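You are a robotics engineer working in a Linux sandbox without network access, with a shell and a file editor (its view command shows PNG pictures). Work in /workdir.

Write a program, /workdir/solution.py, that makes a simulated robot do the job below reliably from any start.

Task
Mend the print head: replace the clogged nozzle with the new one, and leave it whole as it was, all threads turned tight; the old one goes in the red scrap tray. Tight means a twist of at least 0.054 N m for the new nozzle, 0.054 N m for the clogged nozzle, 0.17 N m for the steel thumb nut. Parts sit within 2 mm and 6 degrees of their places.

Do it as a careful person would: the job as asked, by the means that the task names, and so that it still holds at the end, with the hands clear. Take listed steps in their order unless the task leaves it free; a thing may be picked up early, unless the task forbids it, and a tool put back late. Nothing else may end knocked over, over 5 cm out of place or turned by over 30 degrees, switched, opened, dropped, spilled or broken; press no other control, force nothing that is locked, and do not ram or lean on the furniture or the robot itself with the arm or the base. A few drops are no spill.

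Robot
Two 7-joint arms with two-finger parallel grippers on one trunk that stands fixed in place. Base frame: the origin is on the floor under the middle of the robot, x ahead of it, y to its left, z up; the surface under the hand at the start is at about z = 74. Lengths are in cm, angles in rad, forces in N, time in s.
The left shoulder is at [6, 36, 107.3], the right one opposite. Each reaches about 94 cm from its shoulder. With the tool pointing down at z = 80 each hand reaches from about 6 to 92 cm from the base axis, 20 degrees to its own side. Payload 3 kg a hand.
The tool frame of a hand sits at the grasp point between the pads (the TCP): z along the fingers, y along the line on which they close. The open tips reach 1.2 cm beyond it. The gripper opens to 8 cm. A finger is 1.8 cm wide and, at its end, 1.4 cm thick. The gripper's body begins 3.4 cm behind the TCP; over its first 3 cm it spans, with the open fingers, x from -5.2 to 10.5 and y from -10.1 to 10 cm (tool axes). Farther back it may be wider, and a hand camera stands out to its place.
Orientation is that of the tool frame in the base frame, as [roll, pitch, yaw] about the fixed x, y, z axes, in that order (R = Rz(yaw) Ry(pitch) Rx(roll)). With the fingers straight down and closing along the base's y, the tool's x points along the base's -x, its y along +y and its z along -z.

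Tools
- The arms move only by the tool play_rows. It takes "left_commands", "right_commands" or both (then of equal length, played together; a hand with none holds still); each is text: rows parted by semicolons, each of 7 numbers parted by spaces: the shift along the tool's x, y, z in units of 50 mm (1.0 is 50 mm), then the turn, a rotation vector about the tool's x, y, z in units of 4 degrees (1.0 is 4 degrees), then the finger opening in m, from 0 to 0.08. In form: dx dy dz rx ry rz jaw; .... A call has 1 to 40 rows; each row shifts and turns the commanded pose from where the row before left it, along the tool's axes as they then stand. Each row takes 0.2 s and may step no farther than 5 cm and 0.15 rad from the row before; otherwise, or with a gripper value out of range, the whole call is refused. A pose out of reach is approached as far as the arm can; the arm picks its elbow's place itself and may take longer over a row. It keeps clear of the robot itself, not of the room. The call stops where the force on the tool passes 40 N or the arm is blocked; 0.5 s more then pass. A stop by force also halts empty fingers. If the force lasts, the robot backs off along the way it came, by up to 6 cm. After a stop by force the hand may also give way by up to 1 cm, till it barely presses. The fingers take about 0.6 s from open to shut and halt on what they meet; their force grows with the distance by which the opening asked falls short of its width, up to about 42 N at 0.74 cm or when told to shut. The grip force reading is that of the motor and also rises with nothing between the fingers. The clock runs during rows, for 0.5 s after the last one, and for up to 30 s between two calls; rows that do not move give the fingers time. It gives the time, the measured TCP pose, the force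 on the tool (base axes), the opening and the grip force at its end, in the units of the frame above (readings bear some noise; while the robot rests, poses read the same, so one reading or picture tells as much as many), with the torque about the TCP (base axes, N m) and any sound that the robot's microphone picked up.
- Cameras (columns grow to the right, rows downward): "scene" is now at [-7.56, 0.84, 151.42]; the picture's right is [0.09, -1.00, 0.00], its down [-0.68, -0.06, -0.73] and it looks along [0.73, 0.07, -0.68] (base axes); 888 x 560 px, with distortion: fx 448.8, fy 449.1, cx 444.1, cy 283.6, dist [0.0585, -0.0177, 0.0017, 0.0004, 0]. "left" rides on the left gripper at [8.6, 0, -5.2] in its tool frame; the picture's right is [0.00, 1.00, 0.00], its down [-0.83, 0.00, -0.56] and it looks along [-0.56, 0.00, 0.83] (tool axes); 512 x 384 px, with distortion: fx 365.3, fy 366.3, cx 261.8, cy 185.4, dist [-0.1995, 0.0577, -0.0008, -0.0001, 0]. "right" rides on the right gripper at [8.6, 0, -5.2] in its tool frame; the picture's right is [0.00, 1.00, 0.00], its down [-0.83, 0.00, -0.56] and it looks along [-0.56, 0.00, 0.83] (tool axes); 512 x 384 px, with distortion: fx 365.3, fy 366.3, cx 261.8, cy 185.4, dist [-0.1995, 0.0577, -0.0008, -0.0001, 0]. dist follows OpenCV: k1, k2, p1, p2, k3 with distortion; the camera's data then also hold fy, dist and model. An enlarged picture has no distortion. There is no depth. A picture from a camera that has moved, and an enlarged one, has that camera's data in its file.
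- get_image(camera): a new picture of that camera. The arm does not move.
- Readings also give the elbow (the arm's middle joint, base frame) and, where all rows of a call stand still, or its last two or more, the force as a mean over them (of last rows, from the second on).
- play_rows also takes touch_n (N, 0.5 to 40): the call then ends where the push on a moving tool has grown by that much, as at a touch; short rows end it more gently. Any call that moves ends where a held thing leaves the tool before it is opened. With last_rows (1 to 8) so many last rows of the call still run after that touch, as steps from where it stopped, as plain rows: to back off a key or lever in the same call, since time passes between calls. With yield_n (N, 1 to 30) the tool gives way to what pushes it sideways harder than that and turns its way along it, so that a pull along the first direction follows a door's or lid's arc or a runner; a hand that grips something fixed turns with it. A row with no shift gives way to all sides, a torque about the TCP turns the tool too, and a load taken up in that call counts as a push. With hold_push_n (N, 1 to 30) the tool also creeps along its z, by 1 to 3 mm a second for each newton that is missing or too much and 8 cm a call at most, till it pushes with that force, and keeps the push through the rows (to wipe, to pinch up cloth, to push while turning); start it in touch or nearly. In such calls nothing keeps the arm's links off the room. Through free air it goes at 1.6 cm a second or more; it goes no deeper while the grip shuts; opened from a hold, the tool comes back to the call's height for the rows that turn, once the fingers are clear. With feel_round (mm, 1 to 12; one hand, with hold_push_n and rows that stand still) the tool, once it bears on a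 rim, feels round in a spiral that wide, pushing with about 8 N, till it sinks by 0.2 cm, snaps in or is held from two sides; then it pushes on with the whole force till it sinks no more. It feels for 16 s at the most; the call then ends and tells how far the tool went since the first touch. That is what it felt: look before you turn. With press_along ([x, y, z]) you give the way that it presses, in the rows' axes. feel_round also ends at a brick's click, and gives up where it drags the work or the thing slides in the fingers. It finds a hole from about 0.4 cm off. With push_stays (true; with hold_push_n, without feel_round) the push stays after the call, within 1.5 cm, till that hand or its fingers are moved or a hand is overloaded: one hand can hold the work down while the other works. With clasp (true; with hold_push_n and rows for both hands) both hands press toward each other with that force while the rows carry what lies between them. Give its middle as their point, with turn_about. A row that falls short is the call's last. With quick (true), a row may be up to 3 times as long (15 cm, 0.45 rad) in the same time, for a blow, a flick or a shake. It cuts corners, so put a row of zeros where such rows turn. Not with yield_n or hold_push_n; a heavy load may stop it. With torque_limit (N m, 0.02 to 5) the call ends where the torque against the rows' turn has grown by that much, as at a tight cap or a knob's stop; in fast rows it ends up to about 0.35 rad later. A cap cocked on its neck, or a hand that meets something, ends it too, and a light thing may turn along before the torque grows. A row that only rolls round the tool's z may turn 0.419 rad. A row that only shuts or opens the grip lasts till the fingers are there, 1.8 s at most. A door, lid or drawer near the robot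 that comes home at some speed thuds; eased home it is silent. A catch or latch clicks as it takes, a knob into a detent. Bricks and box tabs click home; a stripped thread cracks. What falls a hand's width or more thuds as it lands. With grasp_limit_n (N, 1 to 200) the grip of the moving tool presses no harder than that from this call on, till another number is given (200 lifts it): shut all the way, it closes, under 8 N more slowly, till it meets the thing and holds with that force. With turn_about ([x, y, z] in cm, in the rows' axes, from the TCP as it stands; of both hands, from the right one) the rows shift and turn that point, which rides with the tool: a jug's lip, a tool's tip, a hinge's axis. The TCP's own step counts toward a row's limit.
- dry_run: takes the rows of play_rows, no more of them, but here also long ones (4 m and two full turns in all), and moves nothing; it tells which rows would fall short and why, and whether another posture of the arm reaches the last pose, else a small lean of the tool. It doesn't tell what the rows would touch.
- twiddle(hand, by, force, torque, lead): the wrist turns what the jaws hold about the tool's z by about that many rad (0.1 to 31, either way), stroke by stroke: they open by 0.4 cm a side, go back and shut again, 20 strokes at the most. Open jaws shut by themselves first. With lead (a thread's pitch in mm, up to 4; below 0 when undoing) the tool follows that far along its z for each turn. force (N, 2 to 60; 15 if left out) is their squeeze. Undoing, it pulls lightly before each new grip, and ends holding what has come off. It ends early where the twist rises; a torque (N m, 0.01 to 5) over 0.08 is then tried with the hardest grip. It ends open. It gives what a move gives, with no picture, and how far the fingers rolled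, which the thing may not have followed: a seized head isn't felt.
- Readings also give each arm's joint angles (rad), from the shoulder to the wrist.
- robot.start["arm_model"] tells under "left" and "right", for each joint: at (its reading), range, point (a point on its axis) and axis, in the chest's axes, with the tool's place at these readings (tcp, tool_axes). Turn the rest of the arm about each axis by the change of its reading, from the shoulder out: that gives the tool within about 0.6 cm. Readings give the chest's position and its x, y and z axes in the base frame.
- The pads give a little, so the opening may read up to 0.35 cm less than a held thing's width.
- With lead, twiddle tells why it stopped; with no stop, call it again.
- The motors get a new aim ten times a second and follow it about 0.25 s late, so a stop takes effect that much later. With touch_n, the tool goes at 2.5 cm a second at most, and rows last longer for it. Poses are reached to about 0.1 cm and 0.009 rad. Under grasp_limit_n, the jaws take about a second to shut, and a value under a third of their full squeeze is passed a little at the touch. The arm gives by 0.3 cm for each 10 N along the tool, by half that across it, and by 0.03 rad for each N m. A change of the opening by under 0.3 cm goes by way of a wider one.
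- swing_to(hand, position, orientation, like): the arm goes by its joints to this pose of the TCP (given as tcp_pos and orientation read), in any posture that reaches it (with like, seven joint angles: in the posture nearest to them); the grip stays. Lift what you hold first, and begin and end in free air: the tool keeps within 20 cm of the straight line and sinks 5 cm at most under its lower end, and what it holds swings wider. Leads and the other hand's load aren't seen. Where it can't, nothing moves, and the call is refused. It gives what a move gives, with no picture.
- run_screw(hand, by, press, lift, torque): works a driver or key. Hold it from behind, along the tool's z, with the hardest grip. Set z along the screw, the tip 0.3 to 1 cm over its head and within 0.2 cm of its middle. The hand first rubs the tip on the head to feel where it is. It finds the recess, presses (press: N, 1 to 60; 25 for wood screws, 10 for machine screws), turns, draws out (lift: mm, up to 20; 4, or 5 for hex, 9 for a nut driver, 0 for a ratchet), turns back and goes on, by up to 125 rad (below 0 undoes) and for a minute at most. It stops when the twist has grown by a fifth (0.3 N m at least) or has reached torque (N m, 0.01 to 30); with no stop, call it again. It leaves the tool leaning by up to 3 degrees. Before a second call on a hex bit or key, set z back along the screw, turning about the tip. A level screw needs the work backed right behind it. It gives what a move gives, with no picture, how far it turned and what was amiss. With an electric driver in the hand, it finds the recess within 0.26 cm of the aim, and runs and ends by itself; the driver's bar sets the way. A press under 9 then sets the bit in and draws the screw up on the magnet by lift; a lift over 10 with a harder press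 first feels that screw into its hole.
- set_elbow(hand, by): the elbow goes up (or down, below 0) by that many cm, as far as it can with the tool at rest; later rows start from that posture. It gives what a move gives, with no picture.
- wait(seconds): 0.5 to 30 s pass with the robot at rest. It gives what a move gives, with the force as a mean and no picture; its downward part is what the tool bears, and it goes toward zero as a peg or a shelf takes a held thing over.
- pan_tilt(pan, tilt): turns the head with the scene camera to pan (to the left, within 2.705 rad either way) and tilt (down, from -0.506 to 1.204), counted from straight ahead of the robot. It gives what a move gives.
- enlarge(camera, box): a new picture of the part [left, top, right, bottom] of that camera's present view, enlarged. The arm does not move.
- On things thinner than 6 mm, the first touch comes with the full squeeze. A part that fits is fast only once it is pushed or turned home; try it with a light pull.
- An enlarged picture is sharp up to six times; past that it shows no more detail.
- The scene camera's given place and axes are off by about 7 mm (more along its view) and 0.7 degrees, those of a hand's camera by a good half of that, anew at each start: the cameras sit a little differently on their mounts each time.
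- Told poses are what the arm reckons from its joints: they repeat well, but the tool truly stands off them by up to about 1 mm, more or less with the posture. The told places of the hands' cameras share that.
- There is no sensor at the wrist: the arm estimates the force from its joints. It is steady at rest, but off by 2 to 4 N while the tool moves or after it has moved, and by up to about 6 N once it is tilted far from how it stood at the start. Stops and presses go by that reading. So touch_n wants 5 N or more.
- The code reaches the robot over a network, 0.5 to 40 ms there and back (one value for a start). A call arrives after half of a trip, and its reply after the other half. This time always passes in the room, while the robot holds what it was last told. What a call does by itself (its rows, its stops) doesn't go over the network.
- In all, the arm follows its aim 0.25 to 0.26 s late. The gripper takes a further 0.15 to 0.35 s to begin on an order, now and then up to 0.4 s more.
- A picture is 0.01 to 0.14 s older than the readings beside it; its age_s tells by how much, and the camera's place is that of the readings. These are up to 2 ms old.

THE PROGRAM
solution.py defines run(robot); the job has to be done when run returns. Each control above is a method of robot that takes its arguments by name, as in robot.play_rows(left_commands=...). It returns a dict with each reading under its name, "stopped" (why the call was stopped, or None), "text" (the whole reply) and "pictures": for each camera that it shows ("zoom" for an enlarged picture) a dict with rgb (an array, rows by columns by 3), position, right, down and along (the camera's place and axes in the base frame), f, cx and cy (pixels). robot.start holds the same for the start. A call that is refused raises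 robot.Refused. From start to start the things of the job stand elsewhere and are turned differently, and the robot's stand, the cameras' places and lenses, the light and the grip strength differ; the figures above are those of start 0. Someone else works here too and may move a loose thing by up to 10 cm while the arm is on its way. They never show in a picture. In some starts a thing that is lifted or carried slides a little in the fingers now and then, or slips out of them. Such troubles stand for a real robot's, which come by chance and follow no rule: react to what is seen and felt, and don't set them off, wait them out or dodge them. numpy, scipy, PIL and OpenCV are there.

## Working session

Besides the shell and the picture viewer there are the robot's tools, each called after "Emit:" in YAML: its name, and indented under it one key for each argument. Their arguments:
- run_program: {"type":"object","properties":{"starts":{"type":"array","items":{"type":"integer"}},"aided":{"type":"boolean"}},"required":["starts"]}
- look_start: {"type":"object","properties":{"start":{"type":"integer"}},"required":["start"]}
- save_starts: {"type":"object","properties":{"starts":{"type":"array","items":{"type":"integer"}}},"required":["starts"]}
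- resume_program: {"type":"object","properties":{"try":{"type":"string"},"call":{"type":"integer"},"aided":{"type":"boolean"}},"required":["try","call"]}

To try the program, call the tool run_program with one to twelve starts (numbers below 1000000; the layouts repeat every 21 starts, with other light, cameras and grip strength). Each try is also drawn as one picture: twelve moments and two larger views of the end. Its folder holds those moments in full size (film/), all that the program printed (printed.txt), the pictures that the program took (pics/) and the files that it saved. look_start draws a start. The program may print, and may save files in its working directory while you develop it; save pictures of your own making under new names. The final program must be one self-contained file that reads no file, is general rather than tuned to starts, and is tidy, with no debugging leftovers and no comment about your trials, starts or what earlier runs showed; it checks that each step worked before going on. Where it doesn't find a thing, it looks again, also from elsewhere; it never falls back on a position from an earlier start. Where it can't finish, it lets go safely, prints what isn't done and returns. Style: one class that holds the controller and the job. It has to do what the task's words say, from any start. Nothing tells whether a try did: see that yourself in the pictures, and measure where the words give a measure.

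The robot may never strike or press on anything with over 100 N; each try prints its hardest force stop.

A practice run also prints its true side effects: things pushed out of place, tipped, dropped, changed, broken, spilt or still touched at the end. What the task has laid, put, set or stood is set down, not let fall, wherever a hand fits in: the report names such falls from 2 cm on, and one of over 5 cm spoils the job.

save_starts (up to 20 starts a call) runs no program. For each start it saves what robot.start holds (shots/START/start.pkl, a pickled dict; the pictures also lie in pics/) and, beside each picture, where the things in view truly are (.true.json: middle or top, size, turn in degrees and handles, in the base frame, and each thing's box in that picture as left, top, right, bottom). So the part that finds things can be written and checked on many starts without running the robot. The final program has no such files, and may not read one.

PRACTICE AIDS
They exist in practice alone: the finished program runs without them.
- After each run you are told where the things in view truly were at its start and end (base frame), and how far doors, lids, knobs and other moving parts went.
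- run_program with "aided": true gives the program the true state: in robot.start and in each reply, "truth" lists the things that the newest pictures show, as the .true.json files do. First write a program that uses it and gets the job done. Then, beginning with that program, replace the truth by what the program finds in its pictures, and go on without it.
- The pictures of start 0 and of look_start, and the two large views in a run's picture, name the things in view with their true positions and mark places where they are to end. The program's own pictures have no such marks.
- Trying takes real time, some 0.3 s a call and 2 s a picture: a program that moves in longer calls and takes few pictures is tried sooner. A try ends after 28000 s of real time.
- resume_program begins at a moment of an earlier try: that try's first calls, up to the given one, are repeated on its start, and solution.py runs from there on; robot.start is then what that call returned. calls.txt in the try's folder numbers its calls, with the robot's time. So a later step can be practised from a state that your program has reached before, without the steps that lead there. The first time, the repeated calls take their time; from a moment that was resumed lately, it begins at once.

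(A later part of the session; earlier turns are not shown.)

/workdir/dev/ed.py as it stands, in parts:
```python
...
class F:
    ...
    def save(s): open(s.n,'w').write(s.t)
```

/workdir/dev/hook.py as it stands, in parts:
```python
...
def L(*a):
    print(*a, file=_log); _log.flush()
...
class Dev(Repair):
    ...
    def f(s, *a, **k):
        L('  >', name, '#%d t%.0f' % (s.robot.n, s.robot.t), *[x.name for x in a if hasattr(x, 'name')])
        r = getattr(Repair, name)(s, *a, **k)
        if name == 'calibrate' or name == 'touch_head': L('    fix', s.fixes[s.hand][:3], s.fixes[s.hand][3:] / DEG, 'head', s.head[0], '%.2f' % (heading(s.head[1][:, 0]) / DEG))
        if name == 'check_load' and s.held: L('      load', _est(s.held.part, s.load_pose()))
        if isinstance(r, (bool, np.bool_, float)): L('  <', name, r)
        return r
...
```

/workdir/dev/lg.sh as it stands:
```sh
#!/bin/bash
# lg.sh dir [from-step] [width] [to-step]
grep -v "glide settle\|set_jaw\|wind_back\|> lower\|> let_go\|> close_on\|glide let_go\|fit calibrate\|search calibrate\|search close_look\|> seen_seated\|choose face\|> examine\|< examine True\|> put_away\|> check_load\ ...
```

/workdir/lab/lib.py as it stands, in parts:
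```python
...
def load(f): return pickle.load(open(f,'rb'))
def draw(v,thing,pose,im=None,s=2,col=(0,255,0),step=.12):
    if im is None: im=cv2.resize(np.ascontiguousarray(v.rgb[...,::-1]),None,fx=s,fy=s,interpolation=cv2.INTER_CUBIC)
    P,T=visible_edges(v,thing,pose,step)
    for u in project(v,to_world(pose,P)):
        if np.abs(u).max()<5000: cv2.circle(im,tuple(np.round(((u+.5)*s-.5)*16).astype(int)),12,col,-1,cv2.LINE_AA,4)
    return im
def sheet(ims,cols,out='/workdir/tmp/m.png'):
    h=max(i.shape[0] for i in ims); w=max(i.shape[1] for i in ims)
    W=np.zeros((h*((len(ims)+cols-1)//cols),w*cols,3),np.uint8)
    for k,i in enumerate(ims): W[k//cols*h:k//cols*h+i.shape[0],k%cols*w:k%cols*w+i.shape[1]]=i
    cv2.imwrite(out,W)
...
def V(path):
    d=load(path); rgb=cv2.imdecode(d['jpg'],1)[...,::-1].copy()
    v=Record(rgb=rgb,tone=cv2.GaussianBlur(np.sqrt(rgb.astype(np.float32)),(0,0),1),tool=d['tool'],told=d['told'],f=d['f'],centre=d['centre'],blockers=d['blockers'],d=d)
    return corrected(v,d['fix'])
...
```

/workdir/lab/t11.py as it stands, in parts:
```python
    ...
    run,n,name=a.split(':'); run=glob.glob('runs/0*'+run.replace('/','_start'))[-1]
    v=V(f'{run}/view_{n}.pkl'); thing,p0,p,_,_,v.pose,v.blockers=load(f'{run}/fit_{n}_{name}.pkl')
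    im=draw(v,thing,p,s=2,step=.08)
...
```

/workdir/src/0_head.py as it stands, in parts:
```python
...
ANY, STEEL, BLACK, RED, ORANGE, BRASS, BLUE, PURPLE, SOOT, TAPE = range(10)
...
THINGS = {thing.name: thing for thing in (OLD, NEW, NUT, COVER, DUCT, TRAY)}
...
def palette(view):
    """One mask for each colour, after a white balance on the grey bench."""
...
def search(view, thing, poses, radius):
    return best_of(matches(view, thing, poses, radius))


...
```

```bash
cd /workdir && cat > lab/t18.py <<'E'
import glob,re,numpy as np
for d in sorted(glob.glob('runs/0[12]*')):
    try: L=open(d+'/log.txt').read().split('\n')
    except: continue
    for i,l in enumerate(L):
        if 'INJECT' in l:
            m=re.search(r'INJECT (.*) \[(.*)\]',l); name=m.group(1); p=np.array(m.group(2).split(),float)
            for k in L[i+1:i+60]:
                t=re.search(r'(stance|scan) '+name+r'.*TRUE \(\[(.*?)\], (\S+), (\S+)\)',k)
                if t:
                    q=np.array(t.group(2).split(','),float); print(d[5:],name,p,'->',q,'dist %.1f'%np.linalg.norm((q-p)[:2]),'tilt',t.group(4)); break
E
python3 lab/t18.py
```

```text
024_start10 cooling duct [74.81  6.01 85.92] -> [59.5  5.5 75. ] dist 15.3 tilt 180
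024_start14 cooling duct [69.27 11.76 82.87] -> [68.6 11.2 75. ] dist 0.9 tilt 0
024_start14 clogged nozzle [77.62 22.1  88.93] -> [94.2 32.2 74.8] dist 19.4 tilt 90
024_start14 clogged nozzle [82.19 24.71 80.43] -> [85.1 22.6 74.8] dist 3.6 tilt 90
024_start15 cooling duct [ 71.68 -16.26  85.97] -> [ 72.9 -17.8  76.5] dist 2.0 tilt 17
024_start20 thumb nut [74.34  1.02 82.31] -> [77.3 -9.7 74.9] dist 11.1 tilt 180
024_start20 new nozzle [79.79 11.82 84.49] -> [71.9 13.  74.8] dist 8.0 tilt 90
024_start4 new nozzle [75.44 -1.96 84.49] -> [67.5 -5.3 74.8] dist 8.6 tilt 90
024_start4 new nozzle [71.04 11.77 86.23] -> [63.8 20.5 74.8] dist 11.3 tilt 90
024_start6 heater cover [ 73.68 -10.18  81.73] -> [77.  -8.4 75.3] dist 3.8 tilt 90
024_start6 new nozzle [ 71.96 -17.17  78.44] -> [ 71.7 -16.8  74.8] dist 0.5 tilt 90
024_start6 new nozzle [74.75 -1.4  83.84] -> [81.  -4.9 75.2] dist 7.2 tilt 59
024_start8 heater cover [70.88 -5.76 84.64] -> [77.4  0.7 75.1] dist 9.2 tilt 0
024_start8 new nozzle [67.24 -4.12 83.67] -> [70.5 -7.3 78.8] dist 4.6 tilt 90
024_start9 thumb nut [70.62  1.94 85.46] -> [70.8  1.8 74.9] dist 0.2 tilt 0
024_start9 heater cover [67.39 18.51 78.68] -> [67.5 16.8 75.1] dist 1.7 tilt 0
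024_start9 cooling duct [62.01 10.38 86.21] -> [60.   9.4 75. ] dist 2.2 tilt 0
024_start9 thumb nut [70.67  1.68 83.22] -> [74.5  0.3 74.9] dist 4.1 tilt 180
028_start24 new nozzle [75.38 -5.51 84.53] -> [ 79.5 -12.9  74.8] dist 8.5 tilt 90
028_start24 new nozzle [76.36 -5.9  83.97] -> [ 86.3 -13.5  74.8] dist 12.5 tilt 90
028_start29 new nozzle [67.31 -5.64 84.49] -> [65.5 -3.4 75.3] dist 2.9 tilt 90
028_start29 new nozzle [67.05 -8.36 86.95] -> [ 61.4 -28.6  74.8] dist 21.0 tilt 90
028_start29 heater cover [ 64.38 -11.64  87.87] -> [ 64.2 -11.8  75.7] dist 0.2 tilt 0
028_start29 cooling duct [ 74.76 -21.59  87.91] -> [ 71.  -26.2  75. ] dist 5.9 tilt 0
028_start29 cooling duct [ 70.45 -25.97  87.92] -> [ 72.6 -24.7  75. ] dist 2.5 tilt 0
028_start29 thumb nut [53.37 -8.98 87.02] -> [53.4 -8.9 74.9] dist 0.1 tilt 0
028_start29 thumb nut [55.33 -9.33 87.08] -> [56.3 -9.5 74.9] dist 1.0 tilt 0
028_start30 heater cover [70.37  9.08 87.91] -> [63.5  9.4 75.1] dist 6.9 tilt 0
028_start30 cooling duct [73.46 13.07 88.  ] -> [64.2 13.7 75. ] dist 9.3 tilt 180
028_start35 heater cover [67.53 13.72 78.76] -> [67.4 13.8 75.1] dist 0.2 tilt 0
028_start38 thumb nut [72.25  0.38 83.88] -> [72.2  0.2 74.9] dist 0.2 tilt 0
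028_start38 heater cover [71.21 15.29 83.51] -> [68.8 15.6 75.3] dist 2.4 tilt 90
028_start38 cooling duct [70.9  10.89 87.89] -> [63.1  9.8 75. ] dist 7.9 tilt 0
028_start38 thumb nut [74.95  4.64 84.03] -> [74.2 -7.  74.9] dist 11.7 tilt 180
028_start41 cooling duct [76.34 10.93 85.97] -> [60.6  4.7 75. ] dist 16.9 tilt 0
028_start41 cooling duct [71.76  8.55 87.96] -> [72.4  7.7 75. ] dist 1.1 tilt 0
```

```bash
cd /workdir && ls runs/029_start32/film; sed -n '/^== 2/,$p' runs/029_start31/log.txt | grep -A12 "> pick_up" | cut -c1-220 | tail -22; python3 - <<'E'
import pickle,glob
exec(open('/workdir/lab/lib.py').read())
import os
print(sorted(int(f.split('_')[-1][:-4]) for f in glob.glob('runs/029_start31/view_*.pkl'))[-6:])
E
cat lab/lib.py; cat lab/t15.py
```

```text
00_0s.png
01_39s.png
02_59s.png
03_82s.png
04_101s.png
05_130s.png
06_156s.png
07_187s.png
08_221s.png
09_261s.png
10_307s.png
11_351s.png
  > pick_up #118 t233 cooling duct
    choose plan_grasp 516 left [76.83  5.93 82.66] yaw -92 pitch 0 roll 0 cost 0.68 room [1.14 7.47 3.  ] spare 3.6 0.0s
    choose plan_grasp 90 left [76.83  5.99 82.66] yaw -92 pitch -5 roll 0 cost 0.06 room [1.14 7.39 3.  ] spare 4.3 0.0s
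      search close_look cooling duct 0.77
      fit look cooling duct v121 0.87 moved [-0.05 -0.03  0.  ] [76.65  5.09 81.73] yaw -92 tilt 18.8 TRUE ([76.7, 5.3, 81.7], -90.0, 19)
      fit look cooling duct v121 0.87 moved [-0.05 -0.03  0.  ] [76.65  5.09 81.73] yaw -92 tilt 18.8 TRUE ([76.7, 5.3, 81.7], -90.0, 19)
      search verify cooling duct 0.77
    choose plan_grasp 90 left [76.79  5.96 82.66] yaw -92 pitch -5 roll 0 cost 0.06 room [1.19 7.39 3.  ] spare 4.3 0.0s
      search close_look cooling duct 0.78
      fit look cooling duct v124 0.88 moved [ 0.01 -0.02  0.  ] [76.67  5.07 81.73] yaw -92 tilt 18.8 TRUE ([76.7, 5.3, 81.7], -90.0, 19)
      fit look cooling duct v124 0.88 moved [ 0.01 -0.02  0.  ] [76.67  5.07 81.73] yaw -92 tilt 18.8 TRUE ([76.7, 5.3, 81.7], -90.0, 19)
      search verify cooling duct 0.79
  > lower #126 t248
[53, 108, 116, 118, 121, 124]
import pickle,time,sys
exec(open('/workdir/src/0_head.py').read())
np.set_printoptions(precision=2,suppress=True,linewidth=160)
def load(f): return pickle.load(open(f,'rb'))
def draw(v,thing,pose,im=None,s=2,col=(0,255,0),step=.12):
    if im is None: im=cv2.resize(np.ascontiguousarray(v.rgb[...,::-1]),None,fx=s,fy=s,interpolation=cv2.INTER_CUBIC)
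    P,T=visible_edges(v,thing,pose,step)
    for u in project(v,to_world(pose,P)):
        if np.abs(u).max()<5000: cv2.circle(im,tuple(np.round(((u+.5)*s-.5)*16).astype(int)),12,col,-1,cv2.LINE_AA,4)
    return im
def sheet(ims,cols,out='/workdir/tmp/m.png'):
    h=max(i.shape[0] for i in ims); w=max(i.shape[1] for i in ims)
    W=np.zeros((h*((len(ims)+cols-1)//cols),w*cols,3),np.uint8)
    for k,i in enumerate(ims): W[k//cols*h:k//cols*h+i.shape[0],k%cols*w:k%cols*w+i.shape[1]]=i
    cv2.imwrite(out,W)
def tr(T,n):
    for t in T:
        if n in t['name'] and ('centre' in t or 'top' in t): return t
import glob
def V(path):
    d=load(path); rgb=cv2.imdecode(d['jpg'],1)[...,::-1].copy()
    v=Record(rgb=rgb,tone=cv2.GaussianBlur(np.sqrt(rgb.astype(np.float32)),(0,0),1),tool=d['tool'],told=d['told'],f=d['f'],centre=d['centre'],blockers=d['blockers'],d=d)
    return corrected(v,d['fix'])
def job(run,step):
    g=globals()
    if 'Repair' not in g: exec(''.join(open(f).read() for f in sorted(glob.glob('/workdir/src/[1-9]_*.py'))),g)
    n,st=load(f'/workdir/runs/{run}/state_{step}.pkl'); j=Repair.__new__(Repair); vars(j).update(st); j.mounted=[THINGS[k] for k in j.mounted]
    j.now={'chest position':[0,0,107.3]}
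    return j
def chartim(j,x0=55,x1=115,y0=-55,y1=45,s=10):
    X,Y=np.meshgrid(np.arange(x1,x0,-1/s),np.arange(y1,y0,-1/s),indexing='ij')
    h=j.heights(np.c_[X.ravel(),Y.ravel(),0*X.ravel()]).reshape(X.shape)
    im=cv2.applyColorMap(np.uint8(np.clip(h*16,0,255)),cv2.COLORMAP_TURBO)
    return im,lambda p:(int((y1-p[1])*s),int((x1-p[0])*s))
exec(open('/workdir/lab/lib.py').read())
j=job(sys.argv[1],int(sys.argv[2])); part=NEW; pose=j.lies[part.name]; print(pose[0])
ob=j.obstacles(part.opening,part); j.hand=j.main
rows=[]
for c,h,s,_ in j.grasps(part,pose,SIDE,list(product(YAWS,np.arange(-30,51,10)*DEG,np.arange(-20,21,10)*DEG)),[(0,0)]):
    s[3],tw=j.unwound(h,s[:3],s[3]); sp=j.spare_reach(h,s)
    if sp<-1.5 or tw>165*DEG: continue
    r=j.room(s,ob); rows.append((min(r[0],r[1]+1,r[2],1.3)+min(sp,0.5)-0.1*c,h,s[3:]/DEG,round(c,1),round(sp,1),round(tw/DEG),np.array(r)))
for r in sorted(rows,key=lambda r:-r[0])[:14]: print(*r[1:])
```

```bash
cd /workdir && sed -n '/> lower #126/,/Traceback/p' runs/029_start31/log.txt | cut -c1-200; tail -5 runs/029_start31/calls.txt; cat > tmp/x.py <<'E'
def _x(job):
    print(job.robot.wait(seconds=0.5)['left_gripper_width'])
E
python3 -c "
from PIL import Image
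im=Image.open('/workdir/runs/029_start31/film.png'); print(im.size); im.crop((0,600,1280,1000)).save('/workdir/tmp/m.png')"
```

```text
  > lower #126 t248
  < lower -0.016446849687824283
  > close_on #127 t250 cooling duct
  < close_on True
  < pick_up True
  > park #129 t254
    choose park 9504 None 12.5s
Traceback (most recent call last):
125 247.5 s play_rows
126 248.2 s play_rows
127 250.4 s play_rows
128 251.9 s play_rows
129 254.0 s play_rows
(1280, 1000)
```

View /workdir/tmp/m.png

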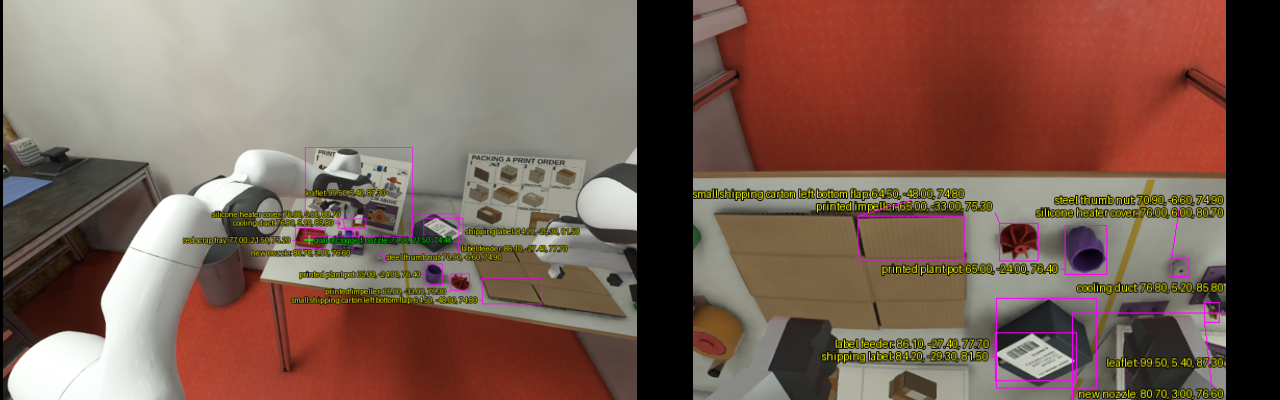

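```bash
cd /workdir && cat > solution.py <<'E'
def run(robot):
    s=robot.start
    print(s['left_gripper_width'], s['left_tcp_pos'], s['left_orientation'])
    o=robot.wait(seconds=0.5); print(o['left_gripper_width'])
    o=robot.get_image(camera='left')
    print([t for t in o.get('truth',[]) if 'duct' in t['name']])
E
```

```text
(no output)
```

Emit:
resume_program:
  try: "029_start31"
  call: 128
  aided: true

```text
start 31: the program ran to its end; ended at 253 s after 2 calls; force stops 0; side effects: head duct is still touched; picture: runs/030_start31/film.png
truly, at the start (base frame, cm): cooling duct middle [76.4, 5.2, 81.2], turned -90.0 degrees; new nozzle middle [80.7, 3.0, 76.6], turned -95.0 degrees; silicone heater cover middle [76.0, 6.0, 80.7], turned -90.0 degrees; steel thumb nut middle [76.0, 1.0, 81.5], turned -90.0 degrees; clogged nozzle middle [76.0, 6.0, 80.4], turned -90.0 degrees; red scrap tray top [77.0, 21.5, 74.4], turned -90.0 degrees; printed plant pot middle [65.0, -24.0, 76.4], turned -90.0 degrees; printed impeller middle [65.0, -33.0, 75.3], turned -70.0 degrees; shipping label middle [84.2, -29.3, 81.5], turned -45.0 degrees; red scrap tray middle [77.0, 21.5, 75.2], turned -90.0 degrees
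truly, at the end (base frame, cm): cooling duct middle [76.7, 5.3, 82.2], turned -90.0 degrees; new nozzle middle [80.7, 3.0, 76.6], turned -95.0 degrees; silicone heater cover middle [76.0, 6.0, 80.7], turned -90.0 degrees; steel thumb nut middle [70.9, -6.6, 74.9], turned -60.0 degrees; red scrap tray top [77.0, 21.5, 74.4], turned -90.0 degrees; red scrap tray middle [77.0, 21.5, 75.2], turned -90.0 degrees; leaflet middle [99.5, 5.4, 87.3], turned -102.0 degrees; printed plant pot middle [65.0, -24.0, 76.4], turned -90.0 degrees; label feeder middle [86.1, -27.4, 77.7], turned -45.0 degrees; shipping label middle [84.2, -29.3, 81.5], turned -45.0 degrees; printed impeller middle [65.0, -33.0, 75.3], turned -70.0 degrees; small shipping carton left bottom flap middle [64.5, -48.0, 74.8], turned to 0.0 degrees (shut 90.0, open 0.0)
truly, parts that move: small shipping carton left bottom flap turns from 90 (shut) to 0 (open) degrees: 0 at the start, 0 to 0 on the way, 0 at the end; small shipping carton left wall turns from 90 (shut) to 0 (open) degrees: 2 at the start, 2 to 2 on the way, 2 at the end; small shipping carton left top flap turns from 90 (shut) to 0 (open) degrees: 0 at the start, 0 to 0 on the way, 0 at the end
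5.14 [76.66, 5.97, 82.59] [-3.14, 0.078, 1.534]
5.14
[{'name': 'cooling duct', 'centre': [76.7, 5.3, 82.2], 'size': [10.1, 5.1, 2.0], 'yaw': -90.0, 'tilt': 8, 'foot_top_z': [80.6, 83.8]}]
```

Emit:
resume_program:
  try: "029_start31"
  call: 129
  aided: true

```text
start 31: the program ran to its end; ended at 255 s after 2 calls; force stops 0; side effects: head duct is still touched; picture: runs/031_start31/film.png
truly, at the start (base frame, cm): cooling duct middle [76.4, 5.2, 81.2], turned -90.0 degrees; new nozzle middle [80.7, 3.0, 76.6], turned -95.0 degrees; silicone heater cover middle [76.0, 6.0, 80.7], turned -90.0 degrees; steel thumb nut middle [76.0, 1.0, 81.5], turned -90.0 degrees; clogged nozzle middle [76.0, 6.0, 80.4], turned -90.0 degrees; red scrap tray top [77.0, 21.5, 74.4], turned -90.0 degrees; printed plant pot middle [65.0, -24.0, 76.4], turned -90.0 degrees; printed impeller middle [65.0, -33.0, 75.3], turned -70.0 degrees; shipping label middle [84.2, -29.3, 81.5], turned -45.0 degrees; red scrap tray middle [77.0, 21.5, 75.2], turned -90.0 degrees
truly, at the end (base frame, cm): cooling duct middle [76.8, 5.2, 85.8], turned -90.0 degrees; new nozzle middle [80.7, 3.0, 76.6], turned -95.0 degrees; silicone heater cover middle [76.0, 6.0, 80.7], turned -90.0 degrees; steel thumb nut middle [70.9, -6.6, 74.9], turned -60.0 degrees; clogged nozzle middle [76.0, 6.0, 80.4], turned -90.0 degrees; red scrap tray top [77.0, 21.5, 74.4], turned -90.0 degrees; red scrap tray middle [77.0, 21.5, 75.2], turned -90.0 degrees; leaflet middle [99.5, 5.4, 87.3], turned -102.0 degrees; printed plant pot middle [65.0, -24.0, 76.4], turned -90.0 degrees; label feeder middle [86.1, -27.4, 77.7], turned -45.0 degrees; shipping label middle [84.2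, -29.3, 81.5], turned -45.0 degrees; printed impeller middle [65.0, -33.0, 75.3], turned -70.0 degrees; small shipping carton left bottom flap middle [64.5, -48.0, 74.8], turned to 0.0 degrees (shut 90.0, open 0.0)
truly, parts that move: small shipping carton left bottom flap turns from 90 (shut) to 0 (open) degrees: 0 at the start, 0 to 0 on the way, 0 at the end
5.14 [76.81, 5.95, 86.23] [3.142, 0.078, 1.534]
5.14
[{'name': 'cooling duct', 'centre': [76.8, 5.2, 85.8], 'size': [10.1, 5.1, 2.0], 'yaw': -90.0, 'tilt': 8, 'foot_top_z': [84.2, 87.4]}]
```

```bash
cd /workdir && dev/lg.sh 029_start35 5 200 6; echo; dev/lg.sh 029_start38 5 200 9 | head -50; echo; dev/lg.sh 029_start23 0 200 1 | tail -12
```

```text
== 5 put on the NEW #174 t389 real 491
 choose plan_grasp 9504 right [91.6 -13.1 77.2] yaw 140 pitch 50 roll 20 cost 6.8 room [3. 0.2 0.5] spare -0.3
 choose plan_grasp 243 right [91.6 -13.1 77.2] yaw 140 pitch 50 roll 20 cost 6.8 room [3. 0.2 0.5] spare -0.3
 fit look NEW v178 0.8 [92.3 -13.3 76.1] yaw -90 tilt 0.0 TRUE ([92.4, -13.4, 76.0], -5.0, 0)
 search verify NEW 0.09
 < pick_up False
 > find #178 t402 NEW
 scan NEW v182 2 ['0.4 [92.0 -13.4 76.0] yaw -90 tilt 0.0 TRUE ([92.4, -13.4, 76.0], -5.0, 0)
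 scan NEW v183 2 ['0.5 [92.1 -13.4 76.0] yaw -90 tilt 0.0 TRUE ([92.4, -13.4, 76.0], -5.0, 0)
 stance NEW [185, 187] 0.8 [92.2 -13.3 76.1] yaw -90 tilt 0.0 TRUE ([92.4, -13.4, 76.0], -5.0, 0)
 choose plan_grasp 9504 right [91.6 -13.0 77.2] yaw 140 pitch 50 roll 20 cost 6.8 room [3. 0.1 0.5] spare -0.3
 choose plan_grasp 243 right [91.6 -13.0 77.2] yaw 140 pitch 50 roll 20 cost 6.8 room [3. 0.1 0.5] spare -0.3
 fit look NEW v190 0.8 [92.2 -13.3 76.1] yaw -90 tilt 0.0 TRUE ([92.4, -13.4, 76.0], -5.0, 0)
 search verify NEW 0.05
 > miss #190 t427 NEW
 < pick_up False
 > find #192 t429 NEW
 scan NEW v195 2 ['0.4 [92.2 -13.4 76.0] yaw -90 tilt 0.0 TRUE ([92.4, -13.4, 76.0], -5.0, 0)
 scan NEW v196 2 ['0.5 [92.2 -13.4 76.0] yaw -90 tilt 0.0 TRUE ([92.4, -13.4, 76.0], -5.0, 0)
 stance NEW [198, 200] 0.8 [92.2 -13.3 76.1] yaw -90 tilt 0.0 TRUE ([92.4, -13.4, 76.0], -5.0, 0)
 choose plan_grasp 9504 right [91.6 -13.0 77.2] yaw 140 pitch 50 roll 20 cost 9.8 room [3. 0.2 0.5] spare -0.3
 choose plan_grasp 243 right [91.6 -13.0 77.2] yaw 140 pitch 50 roll 20 cost 9.8 room [3. 0.2 0.5] spare -0.3
 fit look NEW v204 0.8 [92.2 -13.3 76.1] yaw -90 tilt 0.0 TRUE ([92.4, -13.4, 76.0], -5.0, 0)
 search verify NEW 0.07
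 > miss #204 t452 NEW
 < pick_up False
 > find #206 t455 NEW
 scan NEW v209 2 ['0.4 [91.9 -13.5 76.0] yaw -90 tilt 0.0 TRUE ([92.4, -13.4, 76.0], -5.0, 0)
 scan NEW v210 2 ['0.5 [92.1 -13.4 76.0] yaw -90 tilt 0.0 TRUE ([92.4, -13.4, 76.0], -5.0, 0)
 stance NEW [212, 214] 0.7 [92.2 -13.3 76.0] yaw -90 tilt 0.0 TRUE ([92.4, -13.4, 76.0], -5.0, 0)
 choose plan_grasp 9504 right [91.7 -13.3 77.3] yaw 30 pitch -30 roll 20 cost 11.5 room [3. 1.0 -0.4] spare -0.2
 choose plan_grasp 252 right [91.8 -13.4 77.3] yaw 35 pitch -30 roll 15 cost 8.7 room [3. 1.2 -0.0] spare -0.3
 fit look NEW v217 0.8 [92.3 -13.3 76.0] yaw -90 tilt 0.0 TRUE ([92.4, -13.4, 76.0], -5.0, 0)
 search verify NEW 0.47
 choose plan_grasp 252 right [92.2 -13.2 77.6] yaw 30 pitch -35 roll 10 cost 7.8 room [3. 1.5 0.2] spare -0.2
 fit look NEW v220 0.8 [92.3 -13.2 76.0] yaw -90 tilt 0.0 TRUE ([92.4, -13.4, 76.0], -5.0, 0)
 search verify NEW 0.35
 choose set_in 36 right [75.9 6.0 83.0] yaw 30 pitch -40 roll 0 cost 0.0 room [0.9 6.2 3. ] spare 8.7
 fit check_load NEW v229 0.7 [75.9 6.2 82.9] yaw -89 tilt 2.0 TRUE ([75.9, 6.1, 83.0], 1.0, 2)
 fit seen_seated NEW v237 0.8 [75.9 6.0 80.8] yaw -90 tilt 0.4 TRUE ([76.0, 6.0, 80.8], 0.0, 0)
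 < set_in True
 > tighten #237 t503 NEW
 fit seen_seated NEW v275 0.9 [76.1 6.1 80.3] yaw -90 tilt 0.2 TRUE ([76.0, 6.0, 80.4], 0.0, 0)
 < tighten True
== 6 put on the COVER #275 t587 real 666

== 5 put on the NEW #164 t373 real 477
 choose plan_grasp 9504 left [85.7 28.2 77.5] yaw -40 pitch 0 roll 0 cost 0.4 room [2.1 2.3 2.2 ] spare -0.0
 fit look NEW v167 0.8 [85.7 28.2 76.0] yaw -90 tilt 0.0 TRUE ([85.9, 28.2, 76.0], 59.0, 0)
 search verify NEW 0.50
 fit look NEW v170 0.8 [85.8 28.1 76.0] yaw -90 tilt 0.0 TRUE ([85.9, 28.2, 76.0], 59.0, 0)
 search verify NEW 0.55
 choose set_in 36 left [75.9 11.0 82.8] yaw -40 pitch -2 roll -0 cost 0.0 room [1.1 7.5 3. ] spare 6.9
 fit check_load NEW v178 0.9 [75.9 11.0 82.8] yaw -85 tilt 1.4 TRUE ([76.0, 11.0, 82.9], 64.0, 1)
 fit seen_seated NEW v185 0.7 [75.9 11.0 80.8] yaw -90 tilt 0.2 TRUE ([76.0, 11.0, 80.8], 64.0, 0)
 < set_in True
 > tighten #185 t403 NEW
 < lower 2.84
 fit seen_seated NEW v221 0.8 [75.9 11.0 80.3] yaw -90 tilt 0.3 TRUE ([76.0, 11.0, 80.4], 64.0, 0)
 < tighten True
== 6 put on the COVER #221 t478 real 562
 choose plan_grasp 9432 left [66.3 19.5 76.0] yaw -70 pitch 0 roll 0 cost 0.0 room [2.2 0.8 3. ] spare 17.1
 fit look COVER v224 0.7 [66.3 19.5 75.1] yaw -90 tilt 0.0 TRUE ([66.4, 19.4, 75.1], -90.0, 0)
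 search verify COVER 0.75
 fit look COVER v227 0.7 [66.3 19.4 75.1] yaw -90 tilt 0.0 TRUE ([66.4, 19.4, 75.1], -90.0, 0)
 search verify COVER 0.78
 choose set_in 36 left [75.9 11.0 81.4] yaw -70 pitch -0 roll -0 cost 0.0 room [0.8 6.2 3. ] spare 6.3
 fit check_load COVER v235 0.8 [75.9 10.9 84.0] yaw -95 tilt 1.3 TRUE ([76.0, 11.0, 84.2], -93.0, 0)
 < lower 0.88
 #241 t508 press f [75.94, 11.21, 81.7] F [-2.1, -0.5, 0.2] w 2.5 T 0.1 stopped in row 2 (left hand): it sank and bears again, or is held from two sides; the commanded pose is now the measured one 
 fit check_load COVER v244 0.4 [75.9 11.0 83.9] yaw -96 tilt 0.8 TRUE ([76.0, 11.1, 84.2], -91.0, 7)
 #248 t518 glide lower [75.98, 11.09, 81.2] F [-3.0, -0.3, 4.2] w 2.5 T 0.0 {'heard': 'snap'}
 < lower -0.10
 fit seen_seated COVER v251 0.8 [75.9 11.0 80.6] yaw -90 tilt 0.6 TRUE ([76.0, 11.0, 80.7], -90.0, 0)
 < set_in True
== 7 put on the DUCT #251 t521 real 610
 choose plan_grasp 292 left [61.9 10.6 76.0] yaw -90 pitch 0 roll 0 cost 0.0 room [2.2 0.8 3. ] spare 18.3
 choose plan_grasp 90 left [61.9 10.6 76.0] yaw -90 pitch 0 roll 0 cost 0.0 room [2.2 0.8 3. ] spare 18.3
 fit look DUCT v254 0.9 [61.8 9.8 75.0] yaw -90 tilt 0.0 TRUE ([61.9, 9.8, 75.0], -90.0, 0)
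 search verify DUCT 0.74
 choose plan_grasp 90 left [61.8 10.6 76.0] yaw -90 pitch 0 roll 0 cost 0.0 room [2.3 0.8 3. ] spare 18.3
 fit look DUCT v257 0.8 [61.8 9.8 75.0] yaw -90 tilt 0.0 TRUE ([61.9, 9.8, 75.0], -90.0, 0)
 search verify DUCT 0.71
 < lower -0.10
 choose set_in 1 left [76.3 11.0 82.2] yaw -90 pitch -0 roll -0 cost 0.0 room [1.5 7. 3. ] spare 5.9
 fit check_load DUCT v264 0.8 [76.3 10.2 83.8] yaw -90 tilt 0.3 TRUE ([76.4, 10.3, 83.9], -90.0, 0)
 fit seen_seated DUCT v269 0.8 [76.3 10.2 81.1] yaw -90 tilt 0.1 TRUE ([76.5, 10.3, 81.2], -90.0, 0)
 < set_in True
== 8 put on the NUT #269 t545 real 634
 choose plan_grasp 8856 left [72.4 0.7 75.9 ] yaw -150 pitch 0 roll 0 cost 0.1 room [1.1 0.6 1.8] spare 4.7
 fit look NUT v272 0.8 [72.3 0.7 74.9] yaw -90 tilt 0.0 TRUE ([72.5, 0.7, 74.9], 131.0, 0)
 search verify NUT 0.57
 fit look NUT v275 0.6 [72.4 0.7 74.9] yaw -90 tilt 0.0 TRUE ([72.5, 0.7, 74.9], 131.0, 0)
 search verify NUT 0.48
 < lower -0.10
 choose set_in 36 left [75.8 6.0 83.0] yaw -120 pitch -0 roll 0 cost 0.0 room [1.2 7.8 3. ] spare 4.6

 scan scrap tray v5 1 ['0.6 [76.5 6.3 75.2] yaw -90 tilt 0.0'] TRUE ([77.0, 6.5, 74.4], -90.0, None)
 scan NEW v4 21 ['0.3 [92.1 -30.5 76.0] yaw -90 tilt 0.0 TRUE ([92.1, -30.4, 76.0], -131.0, 0)
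 scan NEW v6 6 ['0.4 [92.1 -30.5 76.0] yaw -90 tilt 0.0 TRUE ([92.1, -30.4, 76.0], -131.0, 0)
 scan NEW v7 7 ['0.4 [92.1 -30.5 76.0] yaw -90 tilt 0.0 TRUE ([92.1, -30.4, 76.0], -131.0, 0)
 scan NEW v8 5 ['0.4 [92.1 -30.5 76.0] yaw -90 tilt 0.0 TRUE ([92.1, -30.4, 76.0], -131.0, 0)
 > calibrate #8 t5
 fix [-0.5 -0.2 0.3] [-0.2 0.0 -0.1] head [75.9 -8.9 73.9] 0.07
 > touch_head #25 t65
 < lower 0.13
 fix [-0.5 -0.2 0.2] [-0.2 0.0 -0.1] head [75.9 -8.9 74.0] 0.07
 stance NEW [32, 34] 0.6 [92.0 -30.3 76.0] yaw -90 tilt 0.0 TRUE ([92.1, -30.4, 76.0], -131.0, 0)
== 1 take off the NUT #34 t86 real 204
```

```bash
cd /workdir && cat > lab/t19.py <<'E'
exec(open('/workdir/lab/lib.py').read())
ims=[]
for a in sys.argv[1:]:
    run,n,nm=a.split(':'); run=glob.glob('runs/0*'+run.replace('/','_start'))[-1]
    v=V(f'{run}/view_{n}.pkl'); thing,p0,p1,_,_,_,bl=load(f'{run}/fit_{n}_{nm}.pkl'); thing=THINGS[thing.name]; v.blockers=bl
    print(search(v,thing,[p1],0.1)[0])
    im=draw(v,thing,p1,s=1,step=0.15); pal=palette(v)
    m=np.zeros_like(im); m[pal[thing.colour]]=(0,200,255); m[pal[TAPE]]=(255,0,0); m[pal[STEEL]]=(90,90,90)
    ims+=[im,m]
    print(np.percentile(v.hsv[0][pal[thing.colour]],[5,25,50,75,95]))
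sheet(ims,2)
E
python3 lab/t19.py 29/35:178:new
```

```text
0.09423066675662994
[42.61 43.98 45.09 46.06 46.55]
```

View /workdir/tmp/m.png

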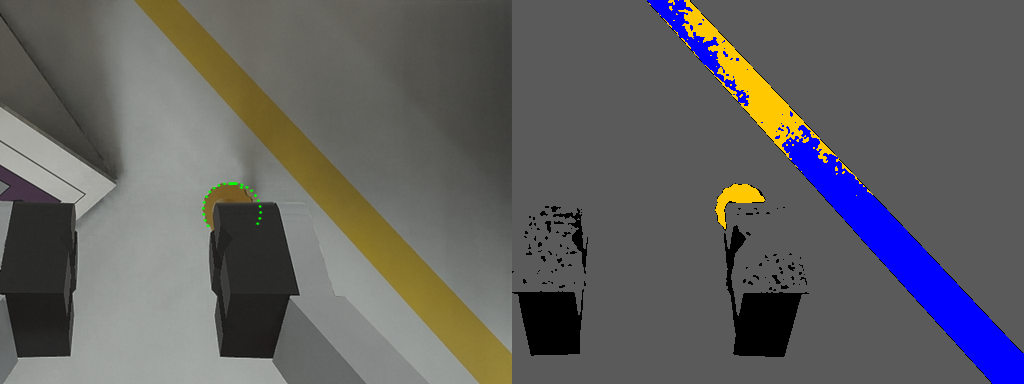

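```bash
cd /workdir && for d in runs/025* runs/029*; do echo "$d $(grep -c "snap" $d/log.txt) $(grep "heard" $d/log.txt | sed 's/.*#\([0-9]*\) t[0-9]* \([a-z_]* [a-z_]*\).*heard.: /\1 \2 /' | tr '\n' ' ')"; done; cat dev/ed.py
```

```text
runs/025_start23 1 170 glide pull_off 'pop'} 292 glide lower 'snap'} 
runs/025_start26 1 120 glide pull_off 'pop'} 313 glide lower 'snap'} 
runs/025_start28 1 114 glide pull_off 'pop'} 250 glide lower 'snap'} 
runs/025_start29 1 118 glide pull_off 'pop'} 233 glide lower 'snap'} 
runs/025_start31 1 128 glide pull_off 'pop'} 257 glide lower 'snap'} 
runs/025_start33 1 109 glide pull_off 'pop'} 285 glide lower 'snap'} 
runs/025_start35 0 
runs/025_start36 1 135 glide pull_off 'pop'} 249 glide lower 'snap'} 
runs/025_start40 1 117 glide pull_off 'pop'} 229 glide lower 'snap'} 
runs/025_start41 0 109 glide pull_off 'pop'} 
runs/029_start23 1 113 glide pull_off 'pop'} 226 glide lower 'snap'} 
runs/029_start26 1 109 glide pull_off 'pop'} 220 glide lower 'snap'} 
runs/029_start31 0 
runs/029_start32 0 120 travel lower_load 'thud'} 
runs/029_start34 1 111 glide pull_off 'pop'} 232 press f 'snap'} 
runs/029_start35 1 135 glide pull_off 'pop'} 295 glide lower 'snap'} 
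runs/029_start37 1 116 glide pull_off 'pop'} 232 glide lower 'snap'} 
runs/029_start38 1 125 glide pull_off 'pop'} 248 glide lower 'snap'} 
runs/029_start39 1 109 glide pull_off 'pop'} 228 glide lower 'snap'} 
runs/029_start41 1 111 glide pull_off 'pop'} 224 glide lower 'snap'} 
import re
class F:
    def __init__(s,n): s.n='/workdir/src/'+n; s.t=open(s.n).read()
    def rep(s,a,b,count=1):
        assert a in s.t,('missing',a[:70]); assert count!=1 or s.t.count(a)==1,('many',a[:70]); s.t=s.t.replace(a,b); return s
    def fn(s,name,new):
        """replace a whole def"""
        m=re.search(r'^( *)def %s\('%name,s.t,re.M); assert m,name
        ind=m.group(1); e=re.search(r'\n\n+(?= {0,%d}\S)'%len(ind),s.t[m.end():])
        end=m.end()+e.start() if e else len(s.t.rstrip('\n'))
        s.t=s.t[:m.start()]+new.strip('\n')+s.t[end:]; return s
    def save(s): open(s.n,'w').write(s.t)
```

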